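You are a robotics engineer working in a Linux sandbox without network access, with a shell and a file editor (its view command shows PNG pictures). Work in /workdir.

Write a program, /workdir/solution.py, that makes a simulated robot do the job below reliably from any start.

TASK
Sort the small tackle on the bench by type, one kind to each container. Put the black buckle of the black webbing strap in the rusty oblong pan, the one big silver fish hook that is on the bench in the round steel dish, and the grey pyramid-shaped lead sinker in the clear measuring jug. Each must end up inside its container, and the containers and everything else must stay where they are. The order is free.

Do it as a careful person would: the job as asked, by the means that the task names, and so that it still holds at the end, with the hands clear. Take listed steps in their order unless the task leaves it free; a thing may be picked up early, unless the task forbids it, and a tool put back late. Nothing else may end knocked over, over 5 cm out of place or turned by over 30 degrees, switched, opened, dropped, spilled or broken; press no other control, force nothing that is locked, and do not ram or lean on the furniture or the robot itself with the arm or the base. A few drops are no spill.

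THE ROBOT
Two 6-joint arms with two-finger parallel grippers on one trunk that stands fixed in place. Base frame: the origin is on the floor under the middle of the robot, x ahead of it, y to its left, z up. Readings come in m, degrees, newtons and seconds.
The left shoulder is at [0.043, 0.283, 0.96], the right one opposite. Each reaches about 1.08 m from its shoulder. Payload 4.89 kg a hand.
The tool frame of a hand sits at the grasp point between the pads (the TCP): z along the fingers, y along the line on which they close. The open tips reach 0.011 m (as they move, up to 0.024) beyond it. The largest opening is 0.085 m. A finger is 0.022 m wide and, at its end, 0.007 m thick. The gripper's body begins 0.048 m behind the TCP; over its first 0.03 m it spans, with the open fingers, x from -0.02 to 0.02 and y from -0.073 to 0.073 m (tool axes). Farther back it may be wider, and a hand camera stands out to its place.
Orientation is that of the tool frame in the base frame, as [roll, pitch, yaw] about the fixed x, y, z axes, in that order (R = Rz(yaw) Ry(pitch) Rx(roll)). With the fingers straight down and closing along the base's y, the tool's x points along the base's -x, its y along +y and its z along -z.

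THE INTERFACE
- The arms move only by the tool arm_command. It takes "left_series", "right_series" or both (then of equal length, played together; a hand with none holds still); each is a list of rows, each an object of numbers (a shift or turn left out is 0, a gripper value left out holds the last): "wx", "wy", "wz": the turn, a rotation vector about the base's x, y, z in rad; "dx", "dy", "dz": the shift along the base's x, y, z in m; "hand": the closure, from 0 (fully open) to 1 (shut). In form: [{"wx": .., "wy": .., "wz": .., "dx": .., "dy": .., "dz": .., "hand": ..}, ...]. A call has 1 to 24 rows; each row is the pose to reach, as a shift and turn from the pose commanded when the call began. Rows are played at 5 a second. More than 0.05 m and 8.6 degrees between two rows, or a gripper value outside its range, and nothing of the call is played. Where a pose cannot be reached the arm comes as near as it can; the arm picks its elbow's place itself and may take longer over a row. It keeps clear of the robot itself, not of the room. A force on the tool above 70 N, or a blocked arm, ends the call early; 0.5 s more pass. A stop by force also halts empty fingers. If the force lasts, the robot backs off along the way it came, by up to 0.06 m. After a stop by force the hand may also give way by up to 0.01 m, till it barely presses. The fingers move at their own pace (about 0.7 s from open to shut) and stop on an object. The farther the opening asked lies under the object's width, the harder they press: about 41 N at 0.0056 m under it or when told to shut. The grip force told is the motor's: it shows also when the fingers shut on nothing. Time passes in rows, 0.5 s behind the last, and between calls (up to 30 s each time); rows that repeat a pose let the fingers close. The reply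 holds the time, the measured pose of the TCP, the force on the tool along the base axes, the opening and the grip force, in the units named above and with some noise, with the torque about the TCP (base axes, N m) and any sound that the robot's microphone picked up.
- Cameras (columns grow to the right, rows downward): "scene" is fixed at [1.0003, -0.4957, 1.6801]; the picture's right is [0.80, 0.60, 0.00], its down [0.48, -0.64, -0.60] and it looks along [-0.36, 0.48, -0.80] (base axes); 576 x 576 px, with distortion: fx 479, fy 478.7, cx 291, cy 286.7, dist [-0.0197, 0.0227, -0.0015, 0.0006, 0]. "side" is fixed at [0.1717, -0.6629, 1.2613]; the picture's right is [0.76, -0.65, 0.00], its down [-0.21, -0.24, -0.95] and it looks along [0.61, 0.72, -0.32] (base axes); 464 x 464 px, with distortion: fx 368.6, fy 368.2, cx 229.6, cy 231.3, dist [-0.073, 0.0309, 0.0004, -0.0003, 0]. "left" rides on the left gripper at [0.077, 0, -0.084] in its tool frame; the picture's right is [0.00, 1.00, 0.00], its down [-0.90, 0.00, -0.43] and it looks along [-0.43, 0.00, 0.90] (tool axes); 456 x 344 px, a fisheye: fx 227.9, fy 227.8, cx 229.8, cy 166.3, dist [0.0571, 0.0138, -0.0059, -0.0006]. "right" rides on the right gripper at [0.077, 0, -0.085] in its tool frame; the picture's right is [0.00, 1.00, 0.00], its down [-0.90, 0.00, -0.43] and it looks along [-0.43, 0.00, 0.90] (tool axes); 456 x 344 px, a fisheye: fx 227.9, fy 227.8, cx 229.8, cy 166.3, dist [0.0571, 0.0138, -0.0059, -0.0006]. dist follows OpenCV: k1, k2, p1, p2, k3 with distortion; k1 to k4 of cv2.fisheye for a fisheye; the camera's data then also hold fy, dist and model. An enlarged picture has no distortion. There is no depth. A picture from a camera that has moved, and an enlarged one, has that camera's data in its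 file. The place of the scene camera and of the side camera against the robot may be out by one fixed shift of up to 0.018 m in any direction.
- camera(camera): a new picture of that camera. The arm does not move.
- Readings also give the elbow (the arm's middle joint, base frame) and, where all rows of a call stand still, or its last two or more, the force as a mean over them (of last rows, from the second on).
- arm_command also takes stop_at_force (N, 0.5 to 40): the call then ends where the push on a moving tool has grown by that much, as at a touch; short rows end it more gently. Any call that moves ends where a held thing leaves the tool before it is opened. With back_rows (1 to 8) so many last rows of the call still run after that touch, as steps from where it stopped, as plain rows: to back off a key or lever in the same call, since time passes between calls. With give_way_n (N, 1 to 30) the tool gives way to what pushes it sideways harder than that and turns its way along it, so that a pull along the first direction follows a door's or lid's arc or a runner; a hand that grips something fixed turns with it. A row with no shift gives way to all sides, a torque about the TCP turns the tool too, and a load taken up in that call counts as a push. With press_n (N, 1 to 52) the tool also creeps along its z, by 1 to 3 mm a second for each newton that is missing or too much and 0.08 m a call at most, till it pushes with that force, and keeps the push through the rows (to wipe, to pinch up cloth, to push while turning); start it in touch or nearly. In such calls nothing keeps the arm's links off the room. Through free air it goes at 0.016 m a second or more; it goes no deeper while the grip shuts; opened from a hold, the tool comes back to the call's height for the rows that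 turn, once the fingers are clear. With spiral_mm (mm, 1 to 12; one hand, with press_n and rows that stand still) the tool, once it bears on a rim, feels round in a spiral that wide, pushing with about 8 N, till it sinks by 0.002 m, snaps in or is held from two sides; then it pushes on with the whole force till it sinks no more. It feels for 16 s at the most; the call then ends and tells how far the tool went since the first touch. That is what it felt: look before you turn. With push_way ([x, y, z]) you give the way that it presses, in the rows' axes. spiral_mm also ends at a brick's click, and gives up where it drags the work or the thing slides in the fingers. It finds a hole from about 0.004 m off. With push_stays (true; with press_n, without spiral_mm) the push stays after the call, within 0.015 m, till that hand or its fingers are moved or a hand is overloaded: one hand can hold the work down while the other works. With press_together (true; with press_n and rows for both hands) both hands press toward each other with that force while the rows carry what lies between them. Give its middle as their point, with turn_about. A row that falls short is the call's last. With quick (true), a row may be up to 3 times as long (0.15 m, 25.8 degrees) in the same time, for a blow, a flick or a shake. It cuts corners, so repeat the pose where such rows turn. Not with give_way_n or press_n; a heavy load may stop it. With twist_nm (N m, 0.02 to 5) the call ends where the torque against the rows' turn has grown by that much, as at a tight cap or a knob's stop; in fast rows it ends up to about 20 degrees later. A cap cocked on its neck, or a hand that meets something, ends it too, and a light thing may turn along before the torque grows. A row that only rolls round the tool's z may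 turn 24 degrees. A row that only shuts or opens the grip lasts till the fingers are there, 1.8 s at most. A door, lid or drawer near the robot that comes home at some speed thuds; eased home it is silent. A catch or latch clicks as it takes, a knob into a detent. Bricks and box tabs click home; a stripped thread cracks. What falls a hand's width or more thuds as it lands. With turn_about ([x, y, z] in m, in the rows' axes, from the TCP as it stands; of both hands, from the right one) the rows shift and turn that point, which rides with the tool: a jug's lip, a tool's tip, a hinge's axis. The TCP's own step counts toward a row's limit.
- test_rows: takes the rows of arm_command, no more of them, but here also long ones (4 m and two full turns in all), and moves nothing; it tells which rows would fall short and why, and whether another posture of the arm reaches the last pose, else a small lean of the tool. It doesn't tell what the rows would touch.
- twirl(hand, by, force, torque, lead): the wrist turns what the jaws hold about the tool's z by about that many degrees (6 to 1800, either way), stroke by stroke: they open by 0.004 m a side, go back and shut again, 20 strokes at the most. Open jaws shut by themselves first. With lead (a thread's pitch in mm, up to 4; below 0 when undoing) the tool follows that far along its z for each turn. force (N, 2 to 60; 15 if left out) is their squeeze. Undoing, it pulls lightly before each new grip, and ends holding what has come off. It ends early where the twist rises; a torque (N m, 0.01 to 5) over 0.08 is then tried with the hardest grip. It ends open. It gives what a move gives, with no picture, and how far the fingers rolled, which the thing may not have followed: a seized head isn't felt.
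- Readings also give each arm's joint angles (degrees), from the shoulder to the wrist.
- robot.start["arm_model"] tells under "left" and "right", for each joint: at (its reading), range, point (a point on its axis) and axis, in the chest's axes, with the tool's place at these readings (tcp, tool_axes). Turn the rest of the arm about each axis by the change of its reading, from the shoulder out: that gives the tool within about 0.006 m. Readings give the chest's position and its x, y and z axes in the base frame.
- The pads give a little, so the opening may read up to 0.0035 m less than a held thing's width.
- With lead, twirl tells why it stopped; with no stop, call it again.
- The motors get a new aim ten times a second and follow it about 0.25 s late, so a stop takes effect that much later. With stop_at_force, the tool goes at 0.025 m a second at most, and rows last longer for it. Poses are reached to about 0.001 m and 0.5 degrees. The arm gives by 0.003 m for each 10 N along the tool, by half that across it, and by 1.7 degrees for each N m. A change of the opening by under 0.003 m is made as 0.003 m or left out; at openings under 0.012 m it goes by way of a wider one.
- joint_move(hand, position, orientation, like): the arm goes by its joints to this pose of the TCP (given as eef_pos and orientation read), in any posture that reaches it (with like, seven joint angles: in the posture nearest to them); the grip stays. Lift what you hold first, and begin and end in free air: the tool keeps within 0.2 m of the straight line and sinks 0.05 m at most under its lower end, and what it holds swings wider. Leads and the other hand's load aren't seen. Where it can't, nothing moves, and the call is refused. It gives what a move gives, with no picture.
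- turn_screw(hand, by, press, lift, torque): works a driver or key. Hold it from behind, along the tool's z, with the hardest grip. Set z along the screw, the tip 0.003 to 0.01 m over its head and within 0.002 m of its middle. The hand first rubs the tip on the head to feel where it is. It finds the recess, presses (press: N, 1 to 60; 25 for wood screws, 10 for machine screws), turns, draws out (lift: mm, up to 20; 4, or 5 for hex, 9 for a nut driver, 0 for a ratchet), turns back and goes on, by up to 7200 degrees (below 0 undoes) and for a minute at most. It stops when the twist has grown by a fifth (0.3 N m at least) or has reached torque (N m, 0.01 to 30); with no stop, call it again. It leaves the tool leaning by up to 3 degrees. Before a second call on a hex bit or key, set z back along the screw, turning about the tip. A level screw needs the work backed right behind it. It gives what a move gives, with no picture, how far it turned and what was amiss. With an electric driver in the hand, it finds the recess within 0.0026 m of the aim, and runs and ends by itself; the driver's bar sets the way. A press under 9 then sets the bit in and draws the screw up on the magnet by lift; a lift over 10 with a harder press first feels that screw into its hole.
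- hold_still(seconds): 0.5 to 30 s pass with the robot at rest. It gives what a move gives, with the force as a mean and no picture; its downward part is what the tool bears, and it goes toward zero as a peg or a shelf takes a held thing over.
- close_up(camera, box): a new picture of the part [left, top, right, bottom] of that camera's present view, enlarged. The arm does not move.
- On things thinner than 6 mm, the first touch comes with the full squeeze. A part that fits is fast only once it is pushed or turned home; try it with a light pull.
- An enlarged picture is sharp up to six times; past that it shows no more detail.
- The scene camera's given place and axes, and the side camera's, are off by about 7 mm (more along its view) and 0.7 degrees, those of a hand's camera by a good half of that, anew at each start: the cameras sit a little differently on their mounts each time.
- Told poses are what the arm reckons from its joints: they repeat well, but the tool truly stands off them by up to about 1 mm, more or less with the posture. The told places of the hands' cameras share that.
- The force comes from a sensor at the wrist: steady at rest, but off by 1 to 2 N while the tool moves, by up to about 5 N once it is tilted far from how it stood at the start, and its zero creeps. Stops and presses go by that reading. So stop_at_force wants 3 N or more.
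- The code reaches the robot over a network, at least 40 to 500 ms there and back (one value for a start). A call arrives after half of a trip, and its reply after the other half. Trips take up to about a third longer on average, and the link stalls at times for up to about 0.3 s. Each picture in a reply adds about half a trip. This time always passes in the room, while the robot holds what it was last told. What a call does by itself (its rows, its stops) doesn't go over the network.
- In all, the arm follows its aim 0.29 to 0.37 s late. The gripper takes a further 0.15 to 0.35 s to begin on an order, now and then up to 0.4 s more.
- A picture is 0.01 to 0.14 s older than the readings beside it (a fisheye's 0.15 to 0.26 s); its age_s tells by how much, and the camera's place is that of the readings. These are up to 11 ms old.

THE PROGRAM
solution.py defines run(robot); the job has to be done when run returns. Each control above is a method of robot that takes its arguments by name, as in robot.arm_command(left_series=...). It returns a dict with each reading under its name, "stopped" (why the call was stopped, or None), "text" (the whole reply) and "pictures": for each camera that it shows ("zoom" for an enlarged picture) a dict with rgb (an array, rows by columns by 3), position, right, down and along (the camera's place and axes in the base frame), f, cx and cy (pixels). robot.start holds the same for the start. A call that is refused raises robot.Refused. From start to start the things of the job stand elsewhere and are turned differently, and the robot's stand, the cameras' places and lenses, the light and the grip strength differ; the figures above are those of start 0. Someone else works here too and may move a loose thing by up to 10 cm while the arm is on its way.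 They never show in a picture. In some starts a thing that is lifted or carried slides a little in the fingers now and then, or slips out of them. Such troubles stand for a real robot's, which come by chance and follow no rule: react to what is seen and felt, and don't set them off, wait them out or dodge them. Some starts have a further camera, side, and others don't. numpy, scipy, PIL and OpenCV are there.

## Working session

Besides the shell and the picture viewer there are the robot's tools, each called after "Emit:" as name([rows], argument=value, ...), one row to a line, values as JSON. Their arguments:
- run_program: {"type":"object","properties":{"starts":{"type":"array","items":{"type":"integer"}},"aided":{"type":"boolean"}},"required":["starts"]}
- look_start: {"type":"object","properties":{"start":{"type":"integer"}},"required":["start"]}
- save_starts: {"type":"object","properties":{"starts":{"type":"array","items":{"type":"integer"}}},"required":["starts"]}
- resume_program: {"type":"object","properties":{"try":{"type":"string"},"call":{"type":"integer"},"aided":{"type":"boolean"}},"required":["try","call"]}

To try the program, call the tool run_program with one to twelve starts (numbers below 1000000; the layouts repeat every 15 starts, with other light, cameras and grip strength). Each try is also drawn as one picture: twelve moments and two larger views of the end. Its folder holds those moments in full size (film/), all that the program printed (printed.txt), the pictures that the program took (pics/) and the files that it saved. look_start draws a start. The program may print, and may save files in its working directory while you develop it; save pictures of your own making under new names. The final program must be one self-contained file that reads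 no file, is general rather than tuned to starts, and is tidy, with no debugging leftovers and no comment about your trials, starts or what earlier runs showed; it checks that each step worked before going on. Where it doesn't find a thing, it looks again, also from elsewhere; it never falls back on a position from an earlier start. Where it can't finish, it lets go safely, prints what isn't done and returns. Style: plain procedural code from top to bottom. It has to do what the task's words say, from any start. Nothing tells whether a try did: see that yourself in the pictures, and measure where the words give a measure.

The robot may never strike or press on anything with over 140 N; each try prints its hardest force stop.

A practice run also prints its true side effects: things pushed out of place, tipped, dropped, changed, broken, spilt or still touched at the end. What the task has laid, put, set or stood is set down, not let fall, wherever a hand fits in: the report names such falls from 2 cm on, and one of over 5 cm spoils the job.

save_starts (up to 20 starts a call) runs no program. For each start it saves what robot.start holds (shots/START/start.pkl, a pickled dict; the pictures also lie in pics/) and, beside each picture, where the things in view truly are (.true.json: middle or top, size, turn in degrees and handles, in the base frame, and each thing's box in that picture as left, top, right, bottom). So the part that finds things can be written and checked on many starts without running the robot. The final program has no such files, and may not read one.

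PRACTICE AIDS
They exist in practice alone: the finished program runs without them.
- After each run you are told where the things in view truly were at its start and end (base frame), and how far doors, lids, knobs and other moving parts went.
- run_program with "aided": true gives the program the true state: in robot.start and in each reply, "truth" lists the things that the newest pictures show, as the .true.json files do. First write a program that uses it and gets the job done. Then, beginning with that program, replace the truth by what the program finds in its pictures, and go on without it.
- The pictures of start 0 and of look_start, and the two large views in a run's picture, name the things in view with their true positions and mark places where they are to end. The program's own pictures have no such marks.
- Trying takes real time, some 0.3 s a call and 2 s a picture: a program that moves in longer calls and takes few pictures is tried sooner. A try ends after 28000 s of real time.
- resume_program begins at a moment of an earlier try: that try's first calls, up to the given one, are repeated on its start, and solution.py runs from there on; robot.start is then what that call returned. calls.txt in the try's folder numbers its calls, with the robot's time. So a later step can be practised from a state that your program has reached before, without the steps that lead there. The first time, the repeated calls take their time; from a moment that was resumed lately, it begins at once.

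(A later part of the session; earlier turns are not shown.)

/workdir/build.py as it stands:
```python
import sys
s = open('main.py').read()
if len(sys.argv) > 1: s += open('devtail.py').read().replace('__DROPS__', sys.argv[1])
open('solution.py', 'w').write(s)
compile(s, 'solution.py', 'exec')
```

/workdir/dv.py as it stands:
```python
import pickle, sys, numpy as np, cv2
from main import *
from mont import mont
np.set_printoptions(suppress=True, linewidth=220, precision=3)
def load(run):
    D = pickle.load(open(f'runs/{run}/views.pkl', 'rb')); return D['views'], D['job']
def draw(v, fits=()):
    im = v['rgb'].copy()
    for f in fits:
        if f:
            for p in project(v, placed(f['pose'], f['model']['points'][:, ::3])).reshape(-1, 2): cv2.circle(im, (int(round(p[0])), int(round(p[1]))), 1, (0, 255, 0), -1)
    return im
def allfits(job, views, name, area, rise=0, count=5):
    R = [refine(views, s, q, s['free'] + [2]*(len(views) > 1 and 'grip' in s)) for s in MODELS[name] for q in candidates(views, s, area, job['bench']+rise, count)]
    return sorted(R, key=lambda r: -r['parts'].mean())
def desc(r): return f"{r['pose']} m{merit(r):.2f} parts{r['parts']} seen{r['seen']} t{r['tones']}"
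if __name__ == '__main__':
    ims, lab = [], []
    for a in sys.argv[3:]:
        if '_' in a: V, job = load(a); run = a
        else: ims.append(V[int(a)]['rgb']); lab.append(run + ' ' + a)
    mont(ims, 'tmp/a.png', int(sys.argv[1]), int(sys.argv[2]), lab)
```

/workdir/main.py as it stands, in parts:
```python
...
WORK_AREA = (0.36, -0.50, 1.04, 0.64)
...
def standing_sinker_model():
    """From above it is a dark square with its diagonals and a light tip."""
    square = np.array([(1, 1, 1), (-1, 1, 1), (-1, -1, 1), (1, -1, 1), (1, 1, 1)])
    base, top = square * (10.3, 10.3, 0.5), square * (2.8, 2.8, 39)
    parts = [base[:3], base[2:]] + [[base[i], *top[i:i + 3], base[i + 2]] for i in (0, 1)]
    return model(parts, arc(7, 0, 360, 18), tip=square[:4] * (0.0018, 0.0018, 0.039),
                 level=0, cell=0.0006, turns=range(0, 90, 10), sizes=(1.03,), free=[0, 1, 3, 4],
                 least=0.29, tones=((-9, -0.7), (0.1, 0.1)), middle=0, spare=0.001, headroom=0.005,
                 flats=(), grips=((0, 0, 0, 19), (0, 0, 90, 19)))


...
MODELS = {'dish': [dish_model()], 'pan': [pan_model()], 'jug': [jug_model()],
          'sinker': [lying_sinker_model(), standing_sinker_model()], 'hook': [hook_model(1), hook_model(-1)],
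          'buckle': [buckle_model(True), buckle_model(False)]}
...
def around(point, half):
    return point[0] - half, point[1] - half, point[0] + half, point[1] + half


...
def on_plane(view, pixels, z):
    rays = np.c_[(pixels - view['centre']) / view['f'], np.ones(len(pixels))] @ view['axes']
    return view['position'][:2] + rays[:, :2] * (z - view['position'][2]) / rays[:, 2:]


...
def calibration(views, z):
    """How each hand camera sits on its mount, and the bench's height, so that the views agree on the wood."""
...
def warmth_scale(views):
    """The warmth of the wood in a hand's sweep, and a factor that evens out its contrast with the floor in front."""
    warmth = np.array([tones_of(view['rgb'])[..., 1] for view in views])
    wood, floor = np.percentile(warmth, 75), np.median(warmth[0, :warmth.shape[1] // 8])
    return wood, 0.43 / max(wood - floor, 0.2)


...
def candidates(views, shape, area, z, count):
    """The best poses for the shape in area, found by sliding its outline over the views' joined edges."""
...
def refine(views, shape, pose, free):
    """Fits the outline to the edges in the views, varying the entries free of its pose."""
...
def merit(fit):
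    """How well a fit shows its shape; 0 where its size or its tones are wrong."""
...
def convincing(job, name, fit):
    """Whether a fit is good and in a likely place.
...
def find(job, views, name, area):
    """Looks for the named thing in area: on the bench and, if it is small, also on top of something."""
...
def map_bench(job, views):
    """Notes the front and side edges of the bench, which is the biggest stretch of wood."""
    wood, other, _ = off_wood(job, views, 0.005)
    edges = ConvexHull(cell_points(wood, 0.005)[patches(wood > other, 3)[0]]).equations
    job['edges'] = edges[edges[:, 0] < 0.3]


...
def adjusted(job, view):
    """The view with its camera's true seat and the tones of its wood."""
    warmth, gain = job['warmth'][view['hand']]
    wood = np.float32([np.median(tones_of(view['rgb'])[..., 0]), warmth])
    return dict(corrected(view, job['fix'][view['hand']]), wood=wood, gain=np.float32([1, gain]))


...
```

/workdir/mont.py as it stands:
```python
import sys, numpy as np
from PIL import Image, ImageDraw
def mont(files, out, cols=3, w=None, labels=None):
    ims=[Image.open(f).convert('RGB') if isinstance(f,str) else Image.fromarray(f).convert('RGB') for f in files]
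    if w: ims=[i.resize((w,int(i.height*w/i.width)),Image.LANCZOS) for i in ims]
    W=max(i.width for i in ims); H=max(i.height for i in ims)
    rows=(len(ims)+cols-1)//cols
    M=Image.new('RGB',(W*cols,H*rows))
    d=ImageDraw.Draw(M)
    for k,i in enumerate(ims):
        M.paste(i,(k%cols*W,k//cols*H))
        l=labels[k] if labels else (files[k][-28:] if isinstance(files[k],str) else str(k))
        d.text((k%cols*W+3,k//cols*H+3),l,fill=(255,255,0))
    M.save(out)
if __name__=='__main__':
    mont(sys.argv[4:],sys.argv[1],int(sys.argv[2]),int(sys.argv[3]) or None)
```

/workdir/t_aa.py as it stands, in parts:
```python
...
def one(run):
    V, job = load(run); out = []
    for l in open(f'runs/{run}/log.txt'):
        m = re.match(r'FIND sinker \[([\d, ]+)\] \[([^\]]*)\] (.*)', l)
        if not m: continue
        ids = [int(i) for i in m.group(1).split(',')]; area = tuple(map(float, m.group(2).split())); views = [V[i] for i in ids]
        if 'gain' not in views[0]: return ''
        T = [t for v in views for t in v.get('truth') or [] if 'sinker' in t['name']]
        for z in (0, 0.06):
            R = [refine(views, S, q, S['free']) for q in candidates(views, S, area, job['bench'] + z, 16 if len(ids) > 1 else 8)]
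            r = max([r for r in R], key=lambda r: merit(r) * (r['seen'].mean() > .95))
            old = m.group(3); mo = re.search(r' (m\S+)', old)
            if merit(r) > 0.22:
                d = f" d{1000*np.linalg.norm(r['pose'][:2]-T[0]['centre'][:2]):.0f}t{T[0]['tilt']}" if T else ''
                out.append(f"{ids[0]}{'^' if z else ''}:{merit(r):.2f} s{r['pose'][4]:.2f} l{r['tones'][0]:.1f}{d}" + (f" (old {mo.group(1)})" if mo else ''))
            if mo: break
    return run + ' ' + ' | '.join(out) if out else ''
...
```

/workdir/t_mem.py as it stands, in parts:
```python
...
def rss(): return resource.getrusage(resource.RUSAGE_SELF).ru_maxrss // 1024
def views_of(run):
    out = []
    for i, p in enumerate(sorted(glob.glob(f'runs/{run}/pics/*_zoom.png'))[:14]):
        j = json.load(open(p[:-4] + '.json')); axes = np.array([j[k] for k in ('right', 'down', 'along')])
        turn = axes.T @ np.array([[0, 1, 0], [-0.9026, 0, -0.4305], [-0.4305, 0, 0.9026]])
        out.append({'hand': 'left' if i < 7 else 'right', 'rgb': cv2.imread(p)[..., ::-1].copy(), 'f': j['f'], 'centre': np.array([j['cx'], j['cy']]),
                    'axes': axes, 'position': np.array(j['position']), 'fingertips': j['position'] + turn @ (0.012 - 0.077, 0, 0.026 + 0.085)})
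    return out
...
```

View /workdir/tmp/a.png

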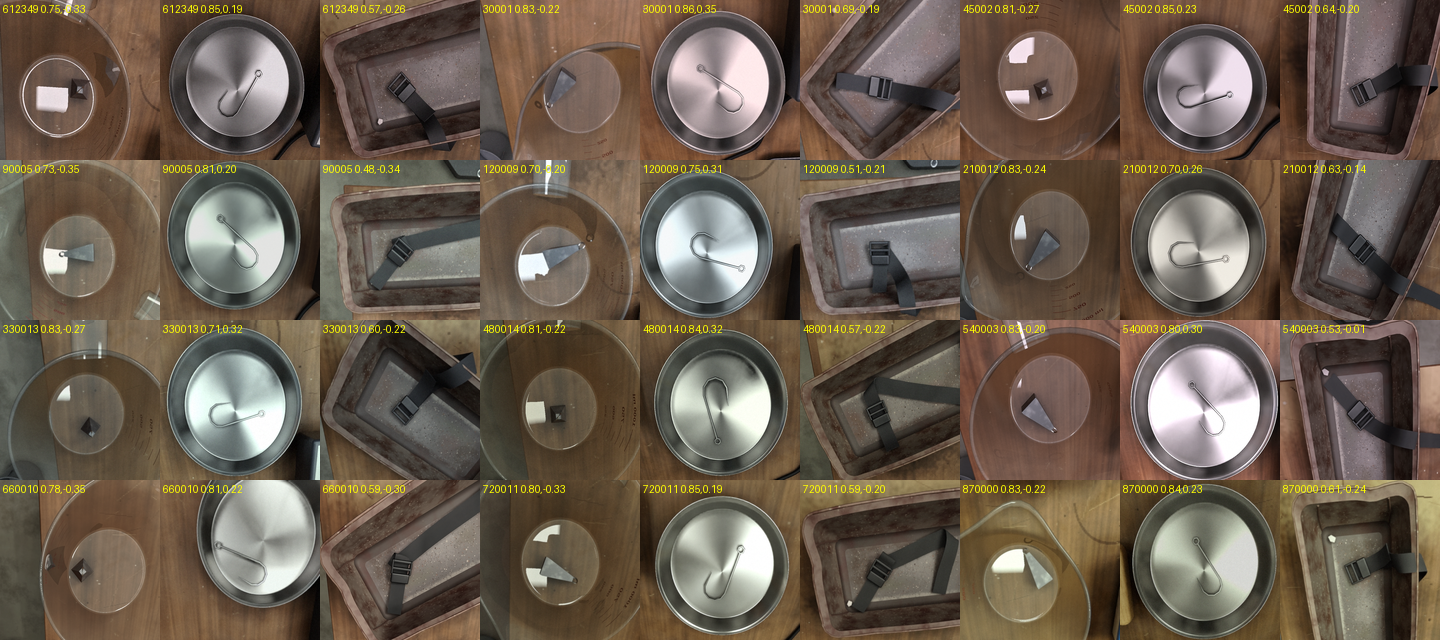

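View /workdir/tmp/b.png

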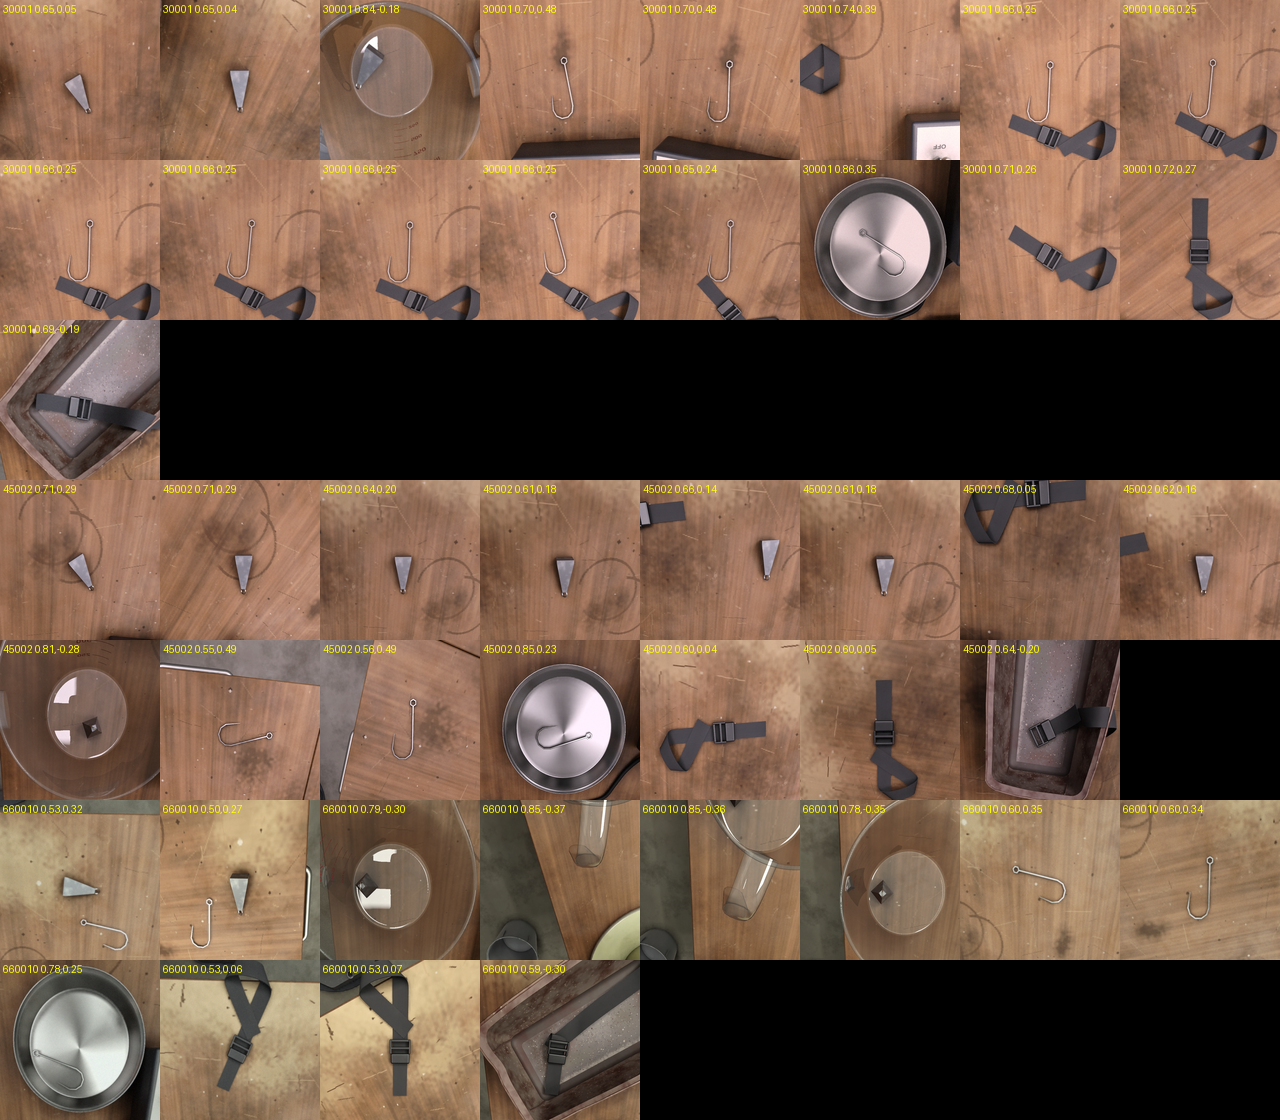

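```bash
cd /workdir && sed -i 's/def views_of(run):/def views_of(run, n=14):/; s/_zoom.png.))\[:14\])/_zoom.png'"'"'))[:n])/' t_mem.py && python - <<'E'
from t_mem import *
from dv import draw, mont
np.set_printoptions(suppress=True, precision=3)
V=views_of('026_start660010',34)
job = {'found': {}, 'warmth': {'left': warmth_scale(V[3:7]), 'right': warmth_scale(V[10:14])}}
job['fix'], job['bench'] = calibration(V[:3] + V[7:10] + V[3:7] + V[10:14], 0.8)
views = [adjusted(job, v) for v in V[3:7] + V[10:14]]; map_bench(job, views); find(job,views,'jug',WORK_AREA)
pickle.dump((V,job),open('tmp/ghost.pkl','wb'))
ims=[];lab=[]
for i in range(18,32):
    v=adjusted(job,V[i]); ok=find(job,[v],'sinker',around((0.80,-0.33),0.14)); f=job['found'].get('sinker') if ok else None
    print(i, round(v['f']), v['position'][:2], f and (f['pose'], 'tip' in f['model'], round(merit(f),2), f['tones']))
    if f: ims.append(draw(v,[f])); lab.append(str(i))
mont(ims[:4],'tmp/a.png',4,360,lab[:4])
E
```

```text
18 393 [ 0.77  -0.314] None
19 594 [ 0.786 -0.304] None
20 393 [ 0.757 -0.305] None
21 393 [ 0.772 -0.219] (array([ 0.89 , -0.381,  0.796,  5.963,  1.101,  1.   ]), False, np.float64(0.54), array([ 0.204, -0.345], dtype=float32))
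22 594 [ 0.848 -0.371] None
23 393 [ 0.768 -0.316] None
24 594 [ 0.844 -0.359] None
25 393 [ 0.803 -0.355] None
26 393 [ 0.804 -0.275] None
27 393 [ 0.76  -0.356] None
28 393 [ 0.819 -0.434] None
29 393 [0.499 0.219] None
30 393 [0.498 0.481] None
31 393 [0.681 0.454] None
```

View /workdir/tmp/a.png

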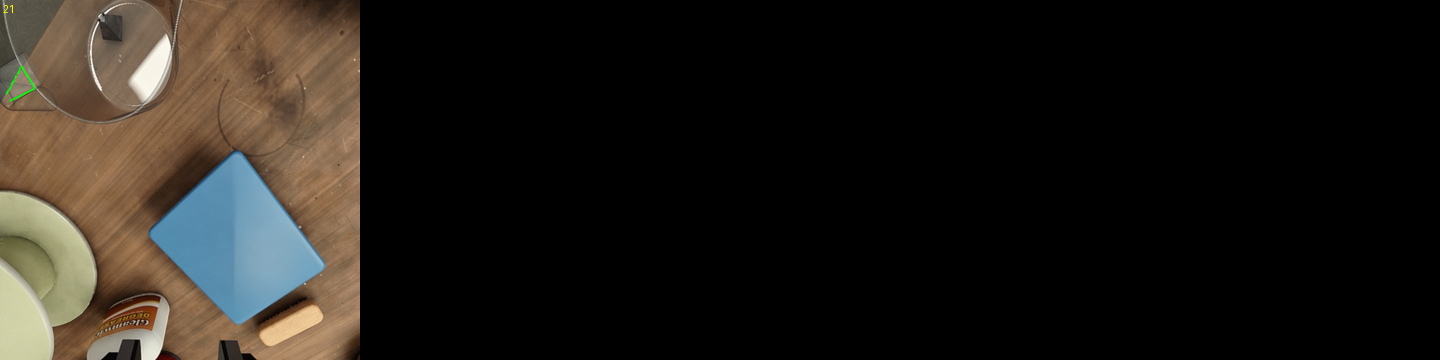

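```bash
cd /workdir && cat > t_ac.py <<'E'
from t_mem import *
from dv import load
np.set_printoptions(suppress=True, precision=2)
S=MODELS['sinker'][1]
def show(tag,job,views,t):
    out=[]
    for v in views:
        R=[refine([v],S,q,S['free']) for q in candidates([v],S,around(t,0.05),job['bench'],8)]
        r=max(R,key=lambda r:r['parts'].mean()-30*np.linalg.norm(r['pose'][:2]-t))
        out.append(f"s{r['pose'][4]:.2f} raw{(r['parts'].mean()+3*r['parts'].min())/4:.2f} m{merit(r):.2f} {r['tones']} tip{int(r['tip shows'])} ok{int(bool(convincing(job,'sinker',r)))}")
    print(tag,' | '.join(out))
V,job=pickle.load(open('tmp/ghost.pkl','rb')); show('660010',job,[adjusted(job,V[i]) for i in (19,20,21,25,27)],np.array([0.787,-0.348]))
V,job=load('017_start43'); show('43',job,[dict(V[i],gain=V[i].get('gain',np.float32([1,1]))) for i in (19,20,21,22,23)],on_plane(V[19],np.array([[120/320,237/320]])*V[19]['rgb'].shape[0],job['bench']+0.01)[0]) if 'edges' in job else None
V=views_of('026_start330013',30)
job = {'found': {}, 'warmth': {'left': warmth_scale(V[3:7]), 'right': warmth_scale(V[10:14])}}
job['fix'], job['bench'] = calibration(V[:3] + V[7:10] + V[3:7] + V[10:14], 0.8)
views = [adjusted(job, v) for v in V[3:7] + V[10:14]]; map_bench(job, views); find(job,views,'jug',WORK_AREA)
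near=[i for i in range(14,30) if V[i]['f']>550]; print([(i,V[i]['position'][:2].round(2).tolist()) for i in near])
k=[i for i in near if V[i]['position'][1]<-0.2][0]
show('330013',job,[adjusted(job,v) for v in V[k:k+5]],np.array([0.885,-0.263]))
E
python t_ac.py
```

```text
660010 s0.99 raw0.30 m0.30 [-0.33 -0.39] tip1 ok0 | s0.96 raw0.28 m0.00 [-0.34 -0.4 ] tip1 ok0 | s1.02 raw0.38 m0.00 [-0.55 -0.43] tip0 ok0 | s0.96 raw0.42 m0.00 [-0.38 -0.34] tip1 ok0 | s0.97 raw0.22 m0.00 [-0.35 -0.33] tip1 ok0
43 s0.95 raw0.21 m0.00 [-0.31 -0.4 ] tip1 ok0 | s0.94 raw0.35 m0.00 [-0.45 -0.37] tip1 ok0 | s0.94 raw0.29 m0.00 [-0.45 -0.37] tip1 ok0 | s0.94 raw0.38 m0.00 [-0.47 -0.36] tip1 ok0 | s0.95 raw0.45 m0.00 [-0.27 -0.35] tip1 ok0
[(15, [0.48, 0.12]), (16, [0.48, 0.12]), (18, [0.66, -0.02]), (19, [0.62, 0.02]), (22, [0.83, -0.27]), (28, [0.45, 0.27]), (29, [0.46, 0.27])]
330013 s0.96 raw0.33 m0.00 [-0.34 -0.36] tip1 ok0 | s0.94 raw0.54 m0.00 [-0.43 -0.43] tip1 ok0 | s0.95 raw0.33 m0.00 [-0.47 -0.35] tip1 ok0 | s0.96 raw0.42 m0.00 [-0.46 -0.38] tip1 ok0 | s0.95 raw0.35 m0.00 [-0.61 -0.36] tip1 ok0
```

```bash
cd /workdir && cp main.py main_old7.py && sed -i 's/turns=range(0, 90, 10), sizes=(1.03,)/turns=range(0, 90, 10), sizes=(0.96, 1.06)/' main.py && diff main_old7.py main.py; python t_ac.py | sed 's/ raw[^|]*ok/ ok/g'; sed -i 's/if merit(r) > 0.22:/if convincing(job, "sinker", r) and r["seen"].mean() > .95:/' t_aa.py; python t_aa.py 017 018 021 | cut -c1-150; timeout 330 python t_aa.py 019 020 | tr '|' '\n' | grep -E "d[0-9]{2,}t|old"; python build.py && md5sum solution.py
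```

```text
104c104
<                  level=0, cell=0.0006, turns=range(0, 90, 10), sizes=(1.03,), free=[0, 1, 3, 4],
---
>                  level=0, cell=0.0006, turns=range(0, 90, 10), sizes=(0.96, 1.06), free=[0, 1, 3, 4],
660010 s0.99 ok0 | s0.96 ok0 | s1.01 ok0 | s0.96 ok1 | s0.97 ok0
43 s0.95 ok0 | s0.94 ok0 | s0.94 ok0 | s0.94 ok1 | s0.95 ok1
[(15, [0.48, 0.12]), (16, [0.48, 0.12]), (18, [0.66, -0.02]), (19, [0.62, 0.02]), (22, [0.83, -0.27]), (28, [0.45, 0.27]), (29, [0.46, 0.27])]
330013 s0.96 ok0 | s0.94 ok1 | s0.95 ok0 | s0.96 ok1 | s0.95 ok0
017_start37 20:0.48 s1.06 l-0.4 | 20^:0.44 s0.93 l-0.4 | 23:0.47 s1.08 l-0.5 | 23^:0.47 s0.94 l-0.5 | 36:0.40 s1.07 l-0.4 | 36^:0.38 s0.94 l-0.4 | 38:
017_start43 20:0.34 s0.94 l-0.5 | 22:0.38 s0.94 l-0.5 | 23:0.44 s0.95 l-0.3 | 36:0.36 s0.94 l-0.4 | 38:0.38 s0.94 l-0.5 | 39:0.44 s0.95 l-0.2
018_start54 22:0.41 s1.02 l-0.3 | 23:0.42 s1.01 l-0.5 | 26:0.37 s1.03 l-0.5 | 26^:0.35 s0.90 l-0.5 | 38:0.40 s1.03 l-0.3 | 39:0.42 s1.01 l-0.5 | 42:0.
021_start57 19:0.39 s1.07 l-0.6 | 20:0.47 s1.08 l-0.6 | 20^:0.44 s0.94 l-0.6 | 21:0.43 s1.08 l-0.6 | 21^:0.41 s0.95 l-0.6 | 22:0.45 s1.09 l-0.5 | 22^:
021_start68 22:0.38 s0.98 l-0.4 | 23:0.35 s0.99 l-0.5 | 24:0.44 s1.01 l-0.5 | 25:0.40 s1.01 l-0.5 | 26:0.45 s1.01 l-0.3 | 38:0.38 s0.98 l-0.4 | 40:0.4
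 98^:0.45 s0.90 l-0.5 d13t101 
 99^:0.46 s0.91 l-0.3 d23t101 
 166^:0.45 s0.90 l-0.3 d12t101 
 167^:0.53 s0.91 l-0.3 d14t101 
 168^:0.45 s0.91 l-0.5 d12t101 
 176^:0.39 s0.90 l-0.5 d13t101 
d14a862ead6522ec3d7371979ec5a0fa  solution.py
```

Emit:
run_program(starts=[1513,3010,4504,6006,7507,9008,10501,12002,13505,15009,16512,18014])

```text
start 1513: the program ran to its end; ended at 389 s after 157 calls; force stops 0; side effects: none; picture: runs/027_start1513/film.png
truly, at the start (base frame, m): strap buckle middle [0.6, 0.089, 0.808], turned -25.0 degrees; rusty loaf pan middle [0.623, -0.188, 0.831], turned 57.0 degrees; big fishing hook middle [0.457, 0.27, 0.805], turned 104.0 degrees; steel parts dish middle [0.714, 0.314, 0.825], turned 26.0 degrees; small lead pyramid sinker middle [0.477, 0.122, 0.812], turned -86.0 degrees; measuring jug middle [0.857, -0.271, 0.875], turned -178.0 degrees; drive head switch middle [0.777, 0.428, 0.893], turned to -0.0 degrees (shut 0.0, open 48.0)
truly, at the end (base frame, m): strap buckle middle [0.603, -0.222, 0.812], turned -38.0 degrees; rusty loaf pan middle [0.623, -0.188, 0.831], turned 57.0 degrees; big fishing hook middle [0.716, 0.314, 0.82], turned 101.0 degrees; steel parts dish middle [0.714, 0.314, 0.825], turned 26.0 degrees; small lead pyramid sinker middle [0.898, -0.258, 0.829], turned -63.0 degrees; measuring jug middle [0.859, -0.271, 0.875], turned -178.0 degrees
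truly, parts that move: drive head switch turns from 0 (shut) to 48 (open) degrees: -0 at the start, -0 to -0 on the way, -0 at the end; speed dial turns from 0 (shut) to 240 (open) degrees: 0 at the start, 0 to 0 on the way, 0 at the end; counter zero key slides from 0 (shut) to 2 (open) mm: -0 at the start, -0 to -0 on the way, -0 at the end; take-up switch turns from 0 (shut) to 48 (open) degrees: -0 at the start, -0 to -0 on the way, -0 at the end; tool drawer slides from 0 (shut) to 320 (open) mm: 0 at the start, 0 to 0 on the way, 0 at the end; power switch turns from 0 (shut) to 48 (open) degrees: -0 at the start, -0 to -0 on the way, -0 at the end; degreaser bottle trigger turns from 0 (shut) to 20 (open) degrees: -0 at the start, -0 to -0 on the way, -0 at the end; kitchen scale tare button slides from 0 (shut) to 2 (open) mm: -0 at the start, -0 to -0 on the way, -0 at the end
The sinker lies in the jug.
The hook lies in the dish.
The buckle lies in the pan.

start 3010: the program ran to its end; ended at 297 s after 138 calls; force stops 0; side effects: none; picture: runs/027_start3010/film.png
truly, at the start (base frame, m): strap buckle middle [0.532, 0.065, 0.799], turned 155.0 degrees; rusty loaf pan middle [0.578, -0.258, 0.823], turned -62.0 degrees; big fishing hook middle [0.6, 0.351, 0.796], turned -103.0 degrees; steel parts dish middle [0.781, 0.248, 0.815], turned 164.0 degrees; small lead pyramid sinker middle [0.542, 0.321, 0.803], turned 172.0 degrees; measuring jug middle [0.808, -0.317, 0.866], turned -20.0 degrees; drive head switch middle [0.819, 0.352, 0.884], turned to -0.0 degrees (shut 0.0, open 48.0); black webbing strap middle [0.499, 0.07, 0.797], its own corners [[0.577, 0.034, 0.795], [0.585, 0.05, 0.795], [0.521, 0.075, 0.796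], [0.513, 0.091, 0.796]], 87% lying open; blue tub lid middle [0.837, -0.089, 0.851], turned -91.0 degrees; speed dial middle [0.828, 0.419, 0.876], turned to 0.0 degrees (shut 0.0, open 240.0); take-up switch middle [0.821, 0.487, 0.884], turned to -0.0 degrees (shut 0.0, open 48.0)
truly, at the end (base frame, m): strap buckle middle [0.599, -0.298, 0.805], turned 168.0 degrees; rusty loaf pan middle [0.578, -0.258, 0.823], turned -62.0 degrees; big fishing hook middle [0.78, 0.248, 0.81], turned -105.0 degrees; steel parts dish middle [0.781, 0.248, 0.815], turned 164.0 degrees; small lead pyramid sinker middle [0.774, -0.312, 0.805], turned -36.0 degrees; measuring jug middle [0.806, -0.318, 0.866], turned -20.0 degrees
truly, parts that move: drive head switch turns from 0 (shut) to 48 (open) degrees: -0 at the start, -0 to -0 on the way, -0 at the end; speed dial turns from 0 (shut) to 240 (open) degrees: 0 at the start, 0 to 0 on the way, 0 at the end; take-up switch turns from 0 (shut) to 48 (open) degrees: -0 at the start, -0 to -0 on the way, -0 at the end; counter zero key slides from 0 (shut) to 2 (open) mm: -0 at the start, -0 to -0 on the way, -0 at the end; tool drawer slides from 0 (shut) to 320 (open) mm: 0 at the start, 0 to 0 on the way, 0 at the end; power switch turns from 0 (shut) to 48 (open) degrees: -0 at the start, -0 to -0 on the way, -0 at the end; kitchen scale tare button slides from 0 (shut) to 2 (open) mm: -0 at the start, -0 to -0 on the way, -0 at the end; degreaser bottle trigger turns from 0 (shut) to 20 (open) degrees: -0 at the start, -0 to -0 on the way, -0 at the end
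The sinker lies in the jug.
The hook lies in the dish.
The buckle lies in the pan.

start 4504: the program ran to its end; ended at 298 s after 133 calls; force stops 0; side effects: none; picture: runs/027_start4504/film.png
truly, at the start (base frame, m): strap buckle middle [0.625, -0.022, 0.802], turned -152.0 degrees; rusty loaf pan middle [0.564, -0.219, 0.825], turned -78.0 degrees; big fishing hook middle [0.702, 0.422, 0.799], turned 149.0 degrees; steel parts dish middle [0.933, 0.179, 0.819], turned 107.0 degrees; small lead pyramid sinker middle [0.522, 0.069, 0.807], turned 34.0 degrees; measuring jug middle [0.754, -0.364, 0.87], turned 160.0 degrees
truly, at the end (base frame, m): strap buckle middle [0.571, -0.26, 0.806], turned -137.0 degrees; rusty loaf pan middle [0.565, -0.219, 0.825], turned -78.0 degrees; big fishing hook middle [0.934, 0.181, 0.814], turned 151.0 degrees; steel parts dish middle [0.933, 0.179, 0.819], turned 107.0 degrees; small lead pyramid sinker middle [0.756, -0.372, 0.809], turned -32.0 degrees; measuring jug middle [0.754, -0.364, 0.87], turned 160.0 degrees
truly, parts that move: drive head switch turns from 0 (shut) to 48 (open) degrees: -0 at the start, -0 to -0 on the way, -0 at the end; speed dial turns from 0 (shut) to 240 (open) degrees: 0 at the start, 0 to 0 on the way, 0 at the end; take-up switch turns from 0 (shut) to 48 (open) degrees: -0 at the start, -0 to -0 on the way, -0 at the end; tool drawer slides from 0 (shut) to 320 (open) mm: 0 at the start, 0 to 0 on the way, 0 at the end; counter zero key slides from 0 (shut) to 2 (open) mm: -0 at the start, -0 to -0 on the way, -0 at the end; power switch turns from 0 (shut) to 48 (open) degrees: -0 at the start, -0 to -0 on the way, -0 at the end; degreaser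 bottle trigger turns from 0 (shut) to 20 (open) degrees: -0 at the start, -0 to -0 on the way, -0 at the end; tackle drawer slides from 0 (shut) to 320 (open) mm: 0 at the start, 0 to 0 on the way, 0 at the end
The sinker lies in the jug.
The hook lies in the dish.
The buckle lies in the pan.

start 6006: the program ran to its end; ended at 440 s after 193 calls; force stops 0; side effects: none; picture: runs/027_start6006/film.png
truly, at the start (base frame, m): strap buckle middle [0.483, 0.208, 0.808], turned -67.0 degrees; rusty loaf pan middle [0.523, -0.153, 0.832], turned 74.0 degrees; big fishing hook middle [0.468, 0.034, 0.805], turned -175.0 degrees; steel parts dish middle [0.862, 0.244, 0.825], turned -8.0 degrees; small lead pyramid sinker middle [0.47, 0.281, 0.812], turned -139.0 degrees; measuring jug middle [0.745, -0.256, 0.875], turned 156.0 degrees
truly, at the end (base frame, m): strap buckle middle [0.514, -0.191, 0.811], turned -16.0 degrees; rusty loaf pan middle [0.523, -0.153, 0.832], turned 74.0 degrees; big fishing hook middle [0.855, 0.242, 0.82], turned 175.0 degrees; steel parts dish middle [0.862, 0.244, 0.825], turned -8.0 degrees; small lead pyramid sinker middle [0.788, -0.259, 0.816], turned 160.0 degrees; measuring jug middle [0.746, -0.259, 0.875], turned 155.0 degrees
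truly, parts that move: drive head switch turns from 0 (shut) to 48 (open) degrees: -0 at the start, -0 to -0 on the way, -0 at the end; speed dial turns from 0 (shut) to 240 (open) degrees: 0 at the start, 0 to 0 on the way, 0 at the end; counter zero key slides from 0 (shut) to 2 (open) mm: -0 at the start, -0 to -0 on the way, -0 at the end; take-up switch turns from 0 (shut) to 48 (open) degrees: -0 at the start, -0 to -0 on the way, -0 at the end; tool drawer slides from 0 (shut) to 320 (open) mm: 0 at the start, 0 to 0 on the way, 0 at the end; power switch turns from 0 (shut) to 48 (open) degrees: -0 at the start, -0 to -0 on the way, -0 at the end; kitchen scale tare button slides from 0 (shut) to 2 (open) mm: -0 at the start, -0 to -0 on the way, -0 at the end; degreaser bottle trigger turns from 0 (shut) to 20 (open) degrees: -0 at the start, -0 to -0 on the way, -0 at the end
The sinker lies in the jug.
The hook lies in the dish.
The buckle lies in the pan.

start 7507: the program ran to its end; ended at 539 s after 256 calls; force stops 0; side effects: chip on the floor; chip was pushed out of place; loaf pan was pushed out of place; picture: runs/027_start7507/film.png
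truly, at the start (base frame, m): strap buckle middle [0.772, 0.022, 0.812], turned 118.0 degrees; rusty loaf pan middle [0.597, 0.031, 0.836], turned -20.0 degrees; big fishing hook middle [0.58, 0.482, 0.809], turned -43.0 degrees; steel parts dish middle [0.798, 0.238, 0.827], turned 3.0 degrees; small lead pyramid sinker middle [0.663, 0.198, 0.817], turned -47.0 degrees; measuring jug middle [0.856, -0.299, 0.879], turned 5.0 degrees
truly, at the end (base frame, m): strap buckle middle [0.564, 0.046, 0.815], turned 86.0 degrees; rusty loaf pan middle [0.36, -0.115, 0.036], turned -88.0 degrees; big fishing hook middle [0.732, 0.306, 0.822], turned -44.0 degrees; steel parts dish middle [0.732, 0.309, 0.827], turned 3.0 degrees; small lead pyramid sinker middle [0.84, -0.305, 0.821], turned 13.0 degrees; measuring jug middle [0.857, -0.297, 0.879], turned 5.0 degrees
truly, parts that move: drive head switch turns from 0 (shut) to 48 (open) degrees: -0 at the start, -0 to -0 on the way, -0 at the end; speed dial turns from 0 (shut) to 240 (open) degrees: 0 at the start, 0 to 0 on the way, 0 at the end; tool drawer slides from 0 (shut) to 320 (open) mm: 0 at the start, 0 to 0 on the way, 0 at the end; counter zero key slides from 0 (shut) to 2 (open) mm: -0 at the start, -0 to -0 on the way, -0 at the end; take-up switch turns from 0 (shut) to 48 (open) degrees: -0 at the start, -0 to -0 on the way, -0 at the end; power switch turns from 0 (shut) to 48 (open) degrees: -0 at the start, -0 to -0 on the way, -0 at the end; kitchen scale tare button slides from 0 (shut) to 2 (open) mm: -0 at the start, -0 to -0 on the way, -0 at the end; degreaser bottle trigger turns from 0 (shut) to 20 (open) degrees: -0 at the start, -0 to -0 on the way, -0 at the end
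The sinker lies in the jug.
The hook lies in the dish.
Not done: the pan for the buckle is not found.

start 9008: the program ran to its end; ended at 340 s after 153 calls; force stops 0; side effects: none; picture: runs/027_start9008/film.png
truly, at the start (base frame, m): strap buckle middle [0.633, 0.209, 0.803], turned -166.0 degrees; rusty loaf pan middle [0.63, 0.001, 0.828], turned -83.0 degrees; big fishing hook middle [0.649, 0.292, 0.801], turned -142.0 degrees; steel parts dish middle [0.899, 0.25, 0.82], turned -93.0 degrees; small lead pyramid sinker middle [0.761, 0.229, 0.808], turned 69.0 degrees; measuring jug middle [0.835, -0.32, 0.871], turned 96.0 degrees
truly, at the end (base frame, m): strap buckle middle [0.634, -0.039, 0.807], turned -171.0 degrees; rusty loaf pan middle [0.63, 0.001, 0.828], turned -83.0 degrees; big fishing hook middle [0.898, 0.25, 0.815], turned -120.0 degrees; steel parts dish middle [0.899, 0.25, 0.82], turned -93.0 degrees; small lead pyramid sinker middle [0.855, -0.327, 0.812], turned 109.0 degrees; measuring jug middle [0.835, -0.32, 0.871], turned 96.0 degrees
truly, parts that move: drive head switch turns from 0 (shut) to 48 (open) degrees: -0 at the start, -0 to -0 on the way, -0 at the end; speed dial turns from 0 (shut) to 240 (open) degrees: 0 at the start, 0 to 0 on the way, 0 at the end; tool drawer slides from 0 (shut) to 320 (open) mm: 0 at the start, 0 to 0 on the way, 0 at the end; counter zero key slides from 0 (shut) to 2 (open) mm: -0 at the start, -0 to -0 on the way, -0 at the end; take-up switch turns from 0 (shut) to 48 (open) degrees: -0 at the start, -0 to -0 on the way, -0 at the end; power switch turns from 0 (shut) to 48 (open) degrees: -0 at the start, -0 to -0 on the way, -0 at the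 end; degreaser bottle trigger turns from 0 (shut) to 20 (open) degrees: -0 at the start, -0 to -0 on the way, -0 at the end; tackle drawer slides from 0 (shut) to 320 (open) mm: 0 at the start, 0 to 0 on the way, 0 at the end
The sinker lies in the jug.
The hook lies in the dish.
The buckle lies in the pan.

start 10501: the program ran to its end; ended at 331 s after 145 calls; force stops 0; side effects: none; picture: runs/027_start10501/film.png
truly, at the start (base frame, m): strap buckle middle [0.718, 0.26, 0.805], turned 66.0 degrees; rusty loaf pan middle [0.668, -0.157, 0.829], turned 132.0 degrees; big fishing hook middle [0.709, 0.481, 0.802], turned -166.0 degrees; steel parts dish middle [0.916, 0.357, 0.821], turned -88.0 degrees; small lead pyramid sinker middle [0.661, 0.047, 0.81], turned 119.0 degrees; measuring jug middle [0.892, -0.169, 0.873], turned 113.0 degrees
truly, at the end (base frame, m): strap buckle middle [0.695, -0.186, 0.809], turned 80.0 degrees; rusty loaf pan middle [0.668, -0.157, 0.829], turned 132.0 degrees; big fishing hook middle [0.914, 0.359, 0.816], turned -165.0 degrees; steel parts dish middle [0.916, 0.357, 0.821], turned -88.0 degrees; small lead pyramid sinker middle [0.872, -0.21, 0.827], turned -144.0 degrees; measuring jug middle [0.889, -0.172, 0.873], turned 113.0 degrees
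truly, parts that move: drive head switch turns from 0 (shut) to 48 (open) degrees: -0 at the start, -0 to -0 on the way, -0 at the end; speed dial turns from 0 (shut) to 240 (open) degrees: 0 at the start, 0 to 0 on the way, 0 at the end; counter zero key slides from 0 (shut) to 2 (open) mm: -0 at the start, -0 to -0 on the way, -0 at the end; tool drawer slides from 0 (shut) to 320 (open) mm: 0 at the start, 0 to 0 on the way, 0 at the end; take-up switch turns from 0 (shut) to 48 (open) degrees: -0 at the start, -0 to -0 on the way, -0 at the end; power switch turns from 0 (shut) to 48 (open) degrees: -0 at the start, -0 to -0 on the way, -0 at the end; kitchen scale tare button slides from 0 (shut) to 2 (open) mm: -0 at the start, -0 to -0 on the way, -0 at the end; degreaser bottle trigger turns from 0 (shut) to 20 (open) degrees: -0 at the start, -0 to -0 on the way, -0 at the end
The sinker left the hand in the jug, but is not made out there.
The hook lies in the dish.
The buckle lies in the pan.

start 12002: the program ran to its end; ended at 348 s after 157 calls; force stops 0; side effects: none; picture: runs/027_start12002/film.png
truly, at the start (base frame, m): strap buckle middle [0.603, 0.046, 0.799], turned -85.0 degrees; rusty loaf pan middle [0.608, -0.194, 0.824], turned 172.0 degrees; big fishing hook middle [0.559, 0.488, 0.796], turned 104.0 degrees; steel parts dish middle [0.922, 0.225, 0.814], turned 84.0 degrees; small lead pyramid sinker middle [0.722, 0.297, 0.803], turned 120.0 degrees; measuring jug middle [0.808, -0.294, 0.867], turned -91.0 degrees; black webbing strap middle [0.615, 0.015, 0.798], its own corners [[0.607, 0.1, 0.795], [0.589, 0.098, 0.795], [0.596, 0.029, 0.796], [0.588, 0.013, 0.796]], 88% lying open
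truly, at the end (base frame, m): strap buckle middle [0.648, -0.198, 0.805], turned -94.0 degrees; rusty loaf pan middle [0.608, -0.194, 0.824], turned 172.0 degrees; big fishing hook middle [0.924, 0.226, 0.809], turned 106.0 degrees; steel parts dish middle [0.922, 0.225, 0.814], turned 84.0 degrees; small lead pyramid sinker middle [0.792, -0.262, 0.807], turned 131.0 degrees; measuring jug middle [0.807, -0.293, 0.867], turned -91.0 degrees
truly, parts that move: drive head switch turns from 0 (shut) to 48 (open) degrees: -0 at the start, -0 to -0 on the way, -0 at the end; speed dial turns from 0 (shut) to 240 (open) degrees: 0 at the start, 0 to 0 on the way, 0 at the end; counter zero key slides from 0 (shut) to 2 (open) mm: -0 at the start, -0 to -0 on the way, -0 at the end; take-up switch turns from 0 (shut) to 48 (open) degrees: -0 at the start, -0 to -0 on the way, -0 at the end; tool drawer slides from 0 (shut) to 320 (open) mm: 0 at the start, 0 to 0 on the way, 0 at the end; power switch turns from 0 (shut) to 48 (open) degrees: -0 at the start, -0 to -0 on the way, -0 at the end; kitchen scale tare button slides from 0 (shut) to 2 (open) mm: -0 at the start, -0 to -0 on the way, -0 at the end; degreaser bottle trigger turns from 0 (shut) to 20 (open) degrees: -0 at the start, -0 to -0 on the way, -0 at the end
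The sinker lies in the jug.
The hook lies in the dish.
The buckle lies in the pan.

start 13505: the program ran to its end; ended at 350 s after 138 calls; force stops 0; side effects: none; picture: runs/027_start13505/film.png
truly, at the start (base frame, m): strap buckle middle [0.647, 0.112, 0.806], turned 156.0 degrees; rusty loaf pan middle [0.492, -0.291, 0.829], turned -87.0 degrees; big fishing hook middle [0.672, 0.181, 0.803], turned -130.0 degrees; steel parts dish middle [0.835, 0.202, 0.823], turned 90.0 degrees; small lead pyramid sinker middle [0.593, 0.288, 0.81], turned -156.0 degrees; measuring jug middle [0.747, -0.325, 0.873], turned 60.0 degrees
truly, at the end (base frame, m): strap buckle middle [0.493, -0.331, 0.811], turned 178.0 degrees; rusty loaf pan middle [0.492, -0.291, 0.829], turned -87.0 degrees; big fishing hook middle [0.835, 0.203, 0.818], turned -130.0 degrees; steel parts dish middle [0.835, 0.202, 0.823], turned 90.0 degrees; small lead pyramid sinker middle [0.76, -0.336, 0.812], turned 163.0 degrees; measuring jug middle [0.747, -0.325, 0.873], turned 60.0 degrees; black webbing strap middle [0.532, -0.307, 0.822], its own corners [[0.538, -0.344, 0.824], [0.538, -0.326, 0.827], [0.546, -0.252, 0.802], [0.533, -0.264, 0.801]], 70% lying open; white plastic chip middle [0.524, -0.368, 0.806], turned -77.0 degrees
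truly, parts that move: drive head switch turns from 0 (shut) to 48 (open) degrees: -0 at the start, -0 to -0 on the way, -0 at the end; speed dial turns from 0 (shut) to 240 (open) degrees: 0 at the start, 0 to 0 on the way, 0 at the end; counter zero key slides from 0 (shut) to 2 (open) mm: -0 at the start, -0 to -0 on the way, -0 at the end; take-up switch turns from 0 (shut) to 48 (open) degrees: -0 at the start, -0 to -0 on the way, -0 at the end; power switch turns from 0 (shut) to 48 (open) degrees: -0 at the start, -0 to -0 on the way, -0 at the end; tool drawer slides from 0 (shut) to 320 (open) mm: 0 at the start, 0 to 0 on the way, 0 at the end; kitchen scale tare button slides from 0 (shut) to 2 (open) mm: -0 at the start, -0 to -0 on the way, -0 at the end; degreaser bottle trigger turns from 0 (shut) to 20 (open) degrees: -0 at the start, -0 to -0 on the way, -0 at the end
The sinker lies in the jug.
The hook lies in the dish.
The buckle lies in the pan.

start 15009: the program ran to its end; ended at 325 s after 147 calls; force stops 0; side effects: none; picture: runs/027_start15009/film.png
truly, at the start (base frame, m): strap buckle middle [0.643, 0.007, 0.812], turned -111.0 degrees; rusty loaf pan middle [0.511, -0.173, 0.835], turned 96.0 degrees; big fishing hook middle [0.531, 0.362, 0.81], turned 64.0 degrees; steel parts dish middle [0.755, 0.29, 0.828], turned 156.0 degrees; small lead pyramid sinker middle [0.465, 0.272, 0.817], turned 104.0 degrees; measuring jug middle [0.713, -0.209, 0.88], turned 175.0 degrees
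truly, at the end (base frame, m): strap buckle middle [0.517, -0.212, 0.817], turned -145.0 degrees; rusty loaf pan middle [0.511, -0.173, 0.835], turned 96.0 degrees; big fishing hook middle [0.757, 0.29, 0.823], turned 65.0 degrees; steel parts dish middle [0.755, 0.29, 0.828], turned 156.0 degrees; small lead pyramid sinker middle [0.71, -0.2, 0.835], turned -112.0 degrees; measuring jug middle [0.709, -0.213, 0.88], turned 176.0 degrees
truly, parts that move: drive head switch turns from 0 (shut) to 48 (open) degrees: -0 at the start, -0 to -0 on the way, -0 at the end; speed dial turns from 0 (shut) to 240 (open) degrees: 0 at the start, 0 to 0 on the way, 0 at the end; counter zero key slides from 0 (shut) to 2 (open) mm: -0 at the start, -0 to -0 on the way, -0 at the end; take-up switch turns from 0 (shut) to 48 (open) degrees: -0 at the start, -0 to -0 on the way, -0 at the end; tool drawer slides from 0 (shut) to 320 (open) mm: 0 at the start, 0 to 0 on the way, 0 at the end; power switch turns from 0 (shut) to 48 (open) degrees: -0 at the start, -0 to -0 on the way, -0 at the end; degreaser bottle trigger turns from 0 (shut) to 20 (open) degrees: -0 at the start, -0 to -0 on the way, -0 at the end; kitchen scale tare button slides from 0 (shut) to 2 (open) mm: -0 at the start, -0 to -0 on the way, -0 at the end
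The sinker lies in the jug.
The hook lies in the dish.
The buckle lies in the pan.

start 16512: the program ran to its end; ended at 402 s after 161 calls; force stops 0; side effects: none; picture: runs/027_start16512/film.png
truly, at the start (base frame, m): strap buckle middle [0.571, 0.096, 0.81], turned -9.0 degrees; rusty loaf pan middle [0.598, -0.123, 0.834], turned 161.0 degrees; big fishing hook middle [0.464, 0.041, 0.807], turned 99.0 degrees; steel parts dish middle [0.702, 0.259, 0.827], turned -162.0 degrees; small lead pyramid sinker middle [0.483, 0.227, 0.815], turned 50.0 degrees; measuring jug middle [0.85, -0.219, 0.877], turned 114.0 degrees; blue tub lid middle [0.818, -0.031, 0.862], turned -86.0 degrees; drive head switch middle [0.764, 0.407, 0.895], turned to -0.0 degrees (shut 0.0, open 48.0); black webbing strap middle [0.604, 0.1, 0.808], its own corners [[0.519, 0.113, 0.806], [0.517, 0.096, 0.806], [0.586, 0.085, 0.807], [0.6, 0.073, 0.807]], 88% lying open
truly, at the end (base frame, m): strap buckle middle [0.635, -0.134, 0.814], turned 45.0 degrees; rusty loaf pan middle [0.598, -0.123, 0.834], turned 161.0 degrees; big fishing hook middle [0.703, 0.259, 0.822], turned -101.0 degrees; steel parts dish middle [0.702, 0.259, 0.827], turned -162.0 degrees; small lead pyramid sinker middle [0.865, -0.251, 0.817], turned -39.0 degrees; measuring jug middle [0.85, -0.219, 0.877], turned 114.0 degrees
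truly, parts that move: drive head switch turns from 0 (shut) to 48 (open) degrees: -0 at the start, -0 to -0 on the way, -0 at the end; speed dial turns from 0 (shut) to 240 (open) degrees: 0 at the start, 0 to 0 on the way, 0 at the end; counter zero key slides from 0 (shut) to 2 (open) mm: -0 at the start, -0 to -0 on the way, -0 at the end; take-up switch turns from 0 (shut) to 48 (open) degrees: -0 at the start, -0 to -0 on the way, -0 at the end; tool drawer slides from 0 (shut) to 320 (open) mm: 0 at the start, 0 to 0 on the way, 0 at the end; power switch turns from 0 (shut) to 48 (open) degrees: -0 at the start, -0 to -0 on the way, -0 at the end; degreaser bottle trigger turns from 0 (shut) to 20 (open) degrees: -0 at the start, -0 to -0 on the way, -0 at the end; kitchen scale tare button slides from 0 (shut) to 2 (open) mm: -0 at the start, -0 to -0 on the way, -0 at the end
The sinker lies in the jug.
The hook lies in the dish.
The buckle lies in the pan.

start 18014: the program ran to its end; ended at 351 s after 163 calls; force stops 0; side effects: none; picture: runs/027_start18014/film.png
truly, at the start (base frame, m): strap buckle middle [0.507, 0.098, 0.8], turned -150.0 degrees; rusty loaf pan middle [0.562, -0.182, 0.822], turned 114.0 degrees; big fishing hook middle [0.703, 0.223, 0.797], turned 14.0 degrees; steel parts dish middle [0.864, 0.32, 0.816], turned 4.0 degrees; small lead pyramid sinker middle [0.461, 0.199, 0.804], turned -23.0 degrees; measuring jug middle [0.806, -0.226, 0.867], turned 179.0 degrees
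truly, at the end (base frame, m): strap buckle middle [0.58, -0.217, 0.803], turned -155.0 degrees; rusty loaf pan middle [0.562, -0.182, 0.822], turned 114.0 degrees; big fishing hook middle [0.865, 0.319, 0.811], turned 17.0 degrees; steel parts dish middle [0.864, 0.32, 0.816], turned 4.0 degrees; small lead pyramid sinker middle [0.807, -0.201, 0.803], turned 112.0 degrees; measuring jug middle [0.806, -0.225, 0.867], turned 179.0 degrees
truly, parts that move: drive head switch turns from 0 (shut) to 48 (open) degrees: -0 at the start, -0 to -0 on the way, -0 at the end; counter zero key slides from 0 (shut) to 2 (open) mm: -0 at the start, -0 to -0 on the way, -0 at the end; speed dial turns from 0 (shut) to 240 (open) degrees: 0 at the start, 0 to 0 on the way, 0 at the end; take-up switch turns from 0 (shut) to 48 (open) degrees: -0 at the start, -0 to -0 on the way, -0 at the end; tool drawer slides from 0 (shut) to 320 (open) mm: 0 at the start, 0 to 0 on the way, 0 at the end; degreaser bottle trigger turns from 0 (shut) to 20 (open) degrees: -0 at the start, -0 to -0 on the way, -0 at the end; power switch turns from 0 (shut) to 48 (open) degrees: -0 at the start, -0 to -0 on the way, -0 at the end; kitchen scale tare button slides from 0 (shut) to 2 (open) mm: -0 at the start, -0 to -0 on the way, -0 at the end
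The sinker lies in the jug.
The hook lies in the dish.
The buckle lies in the pan.
```

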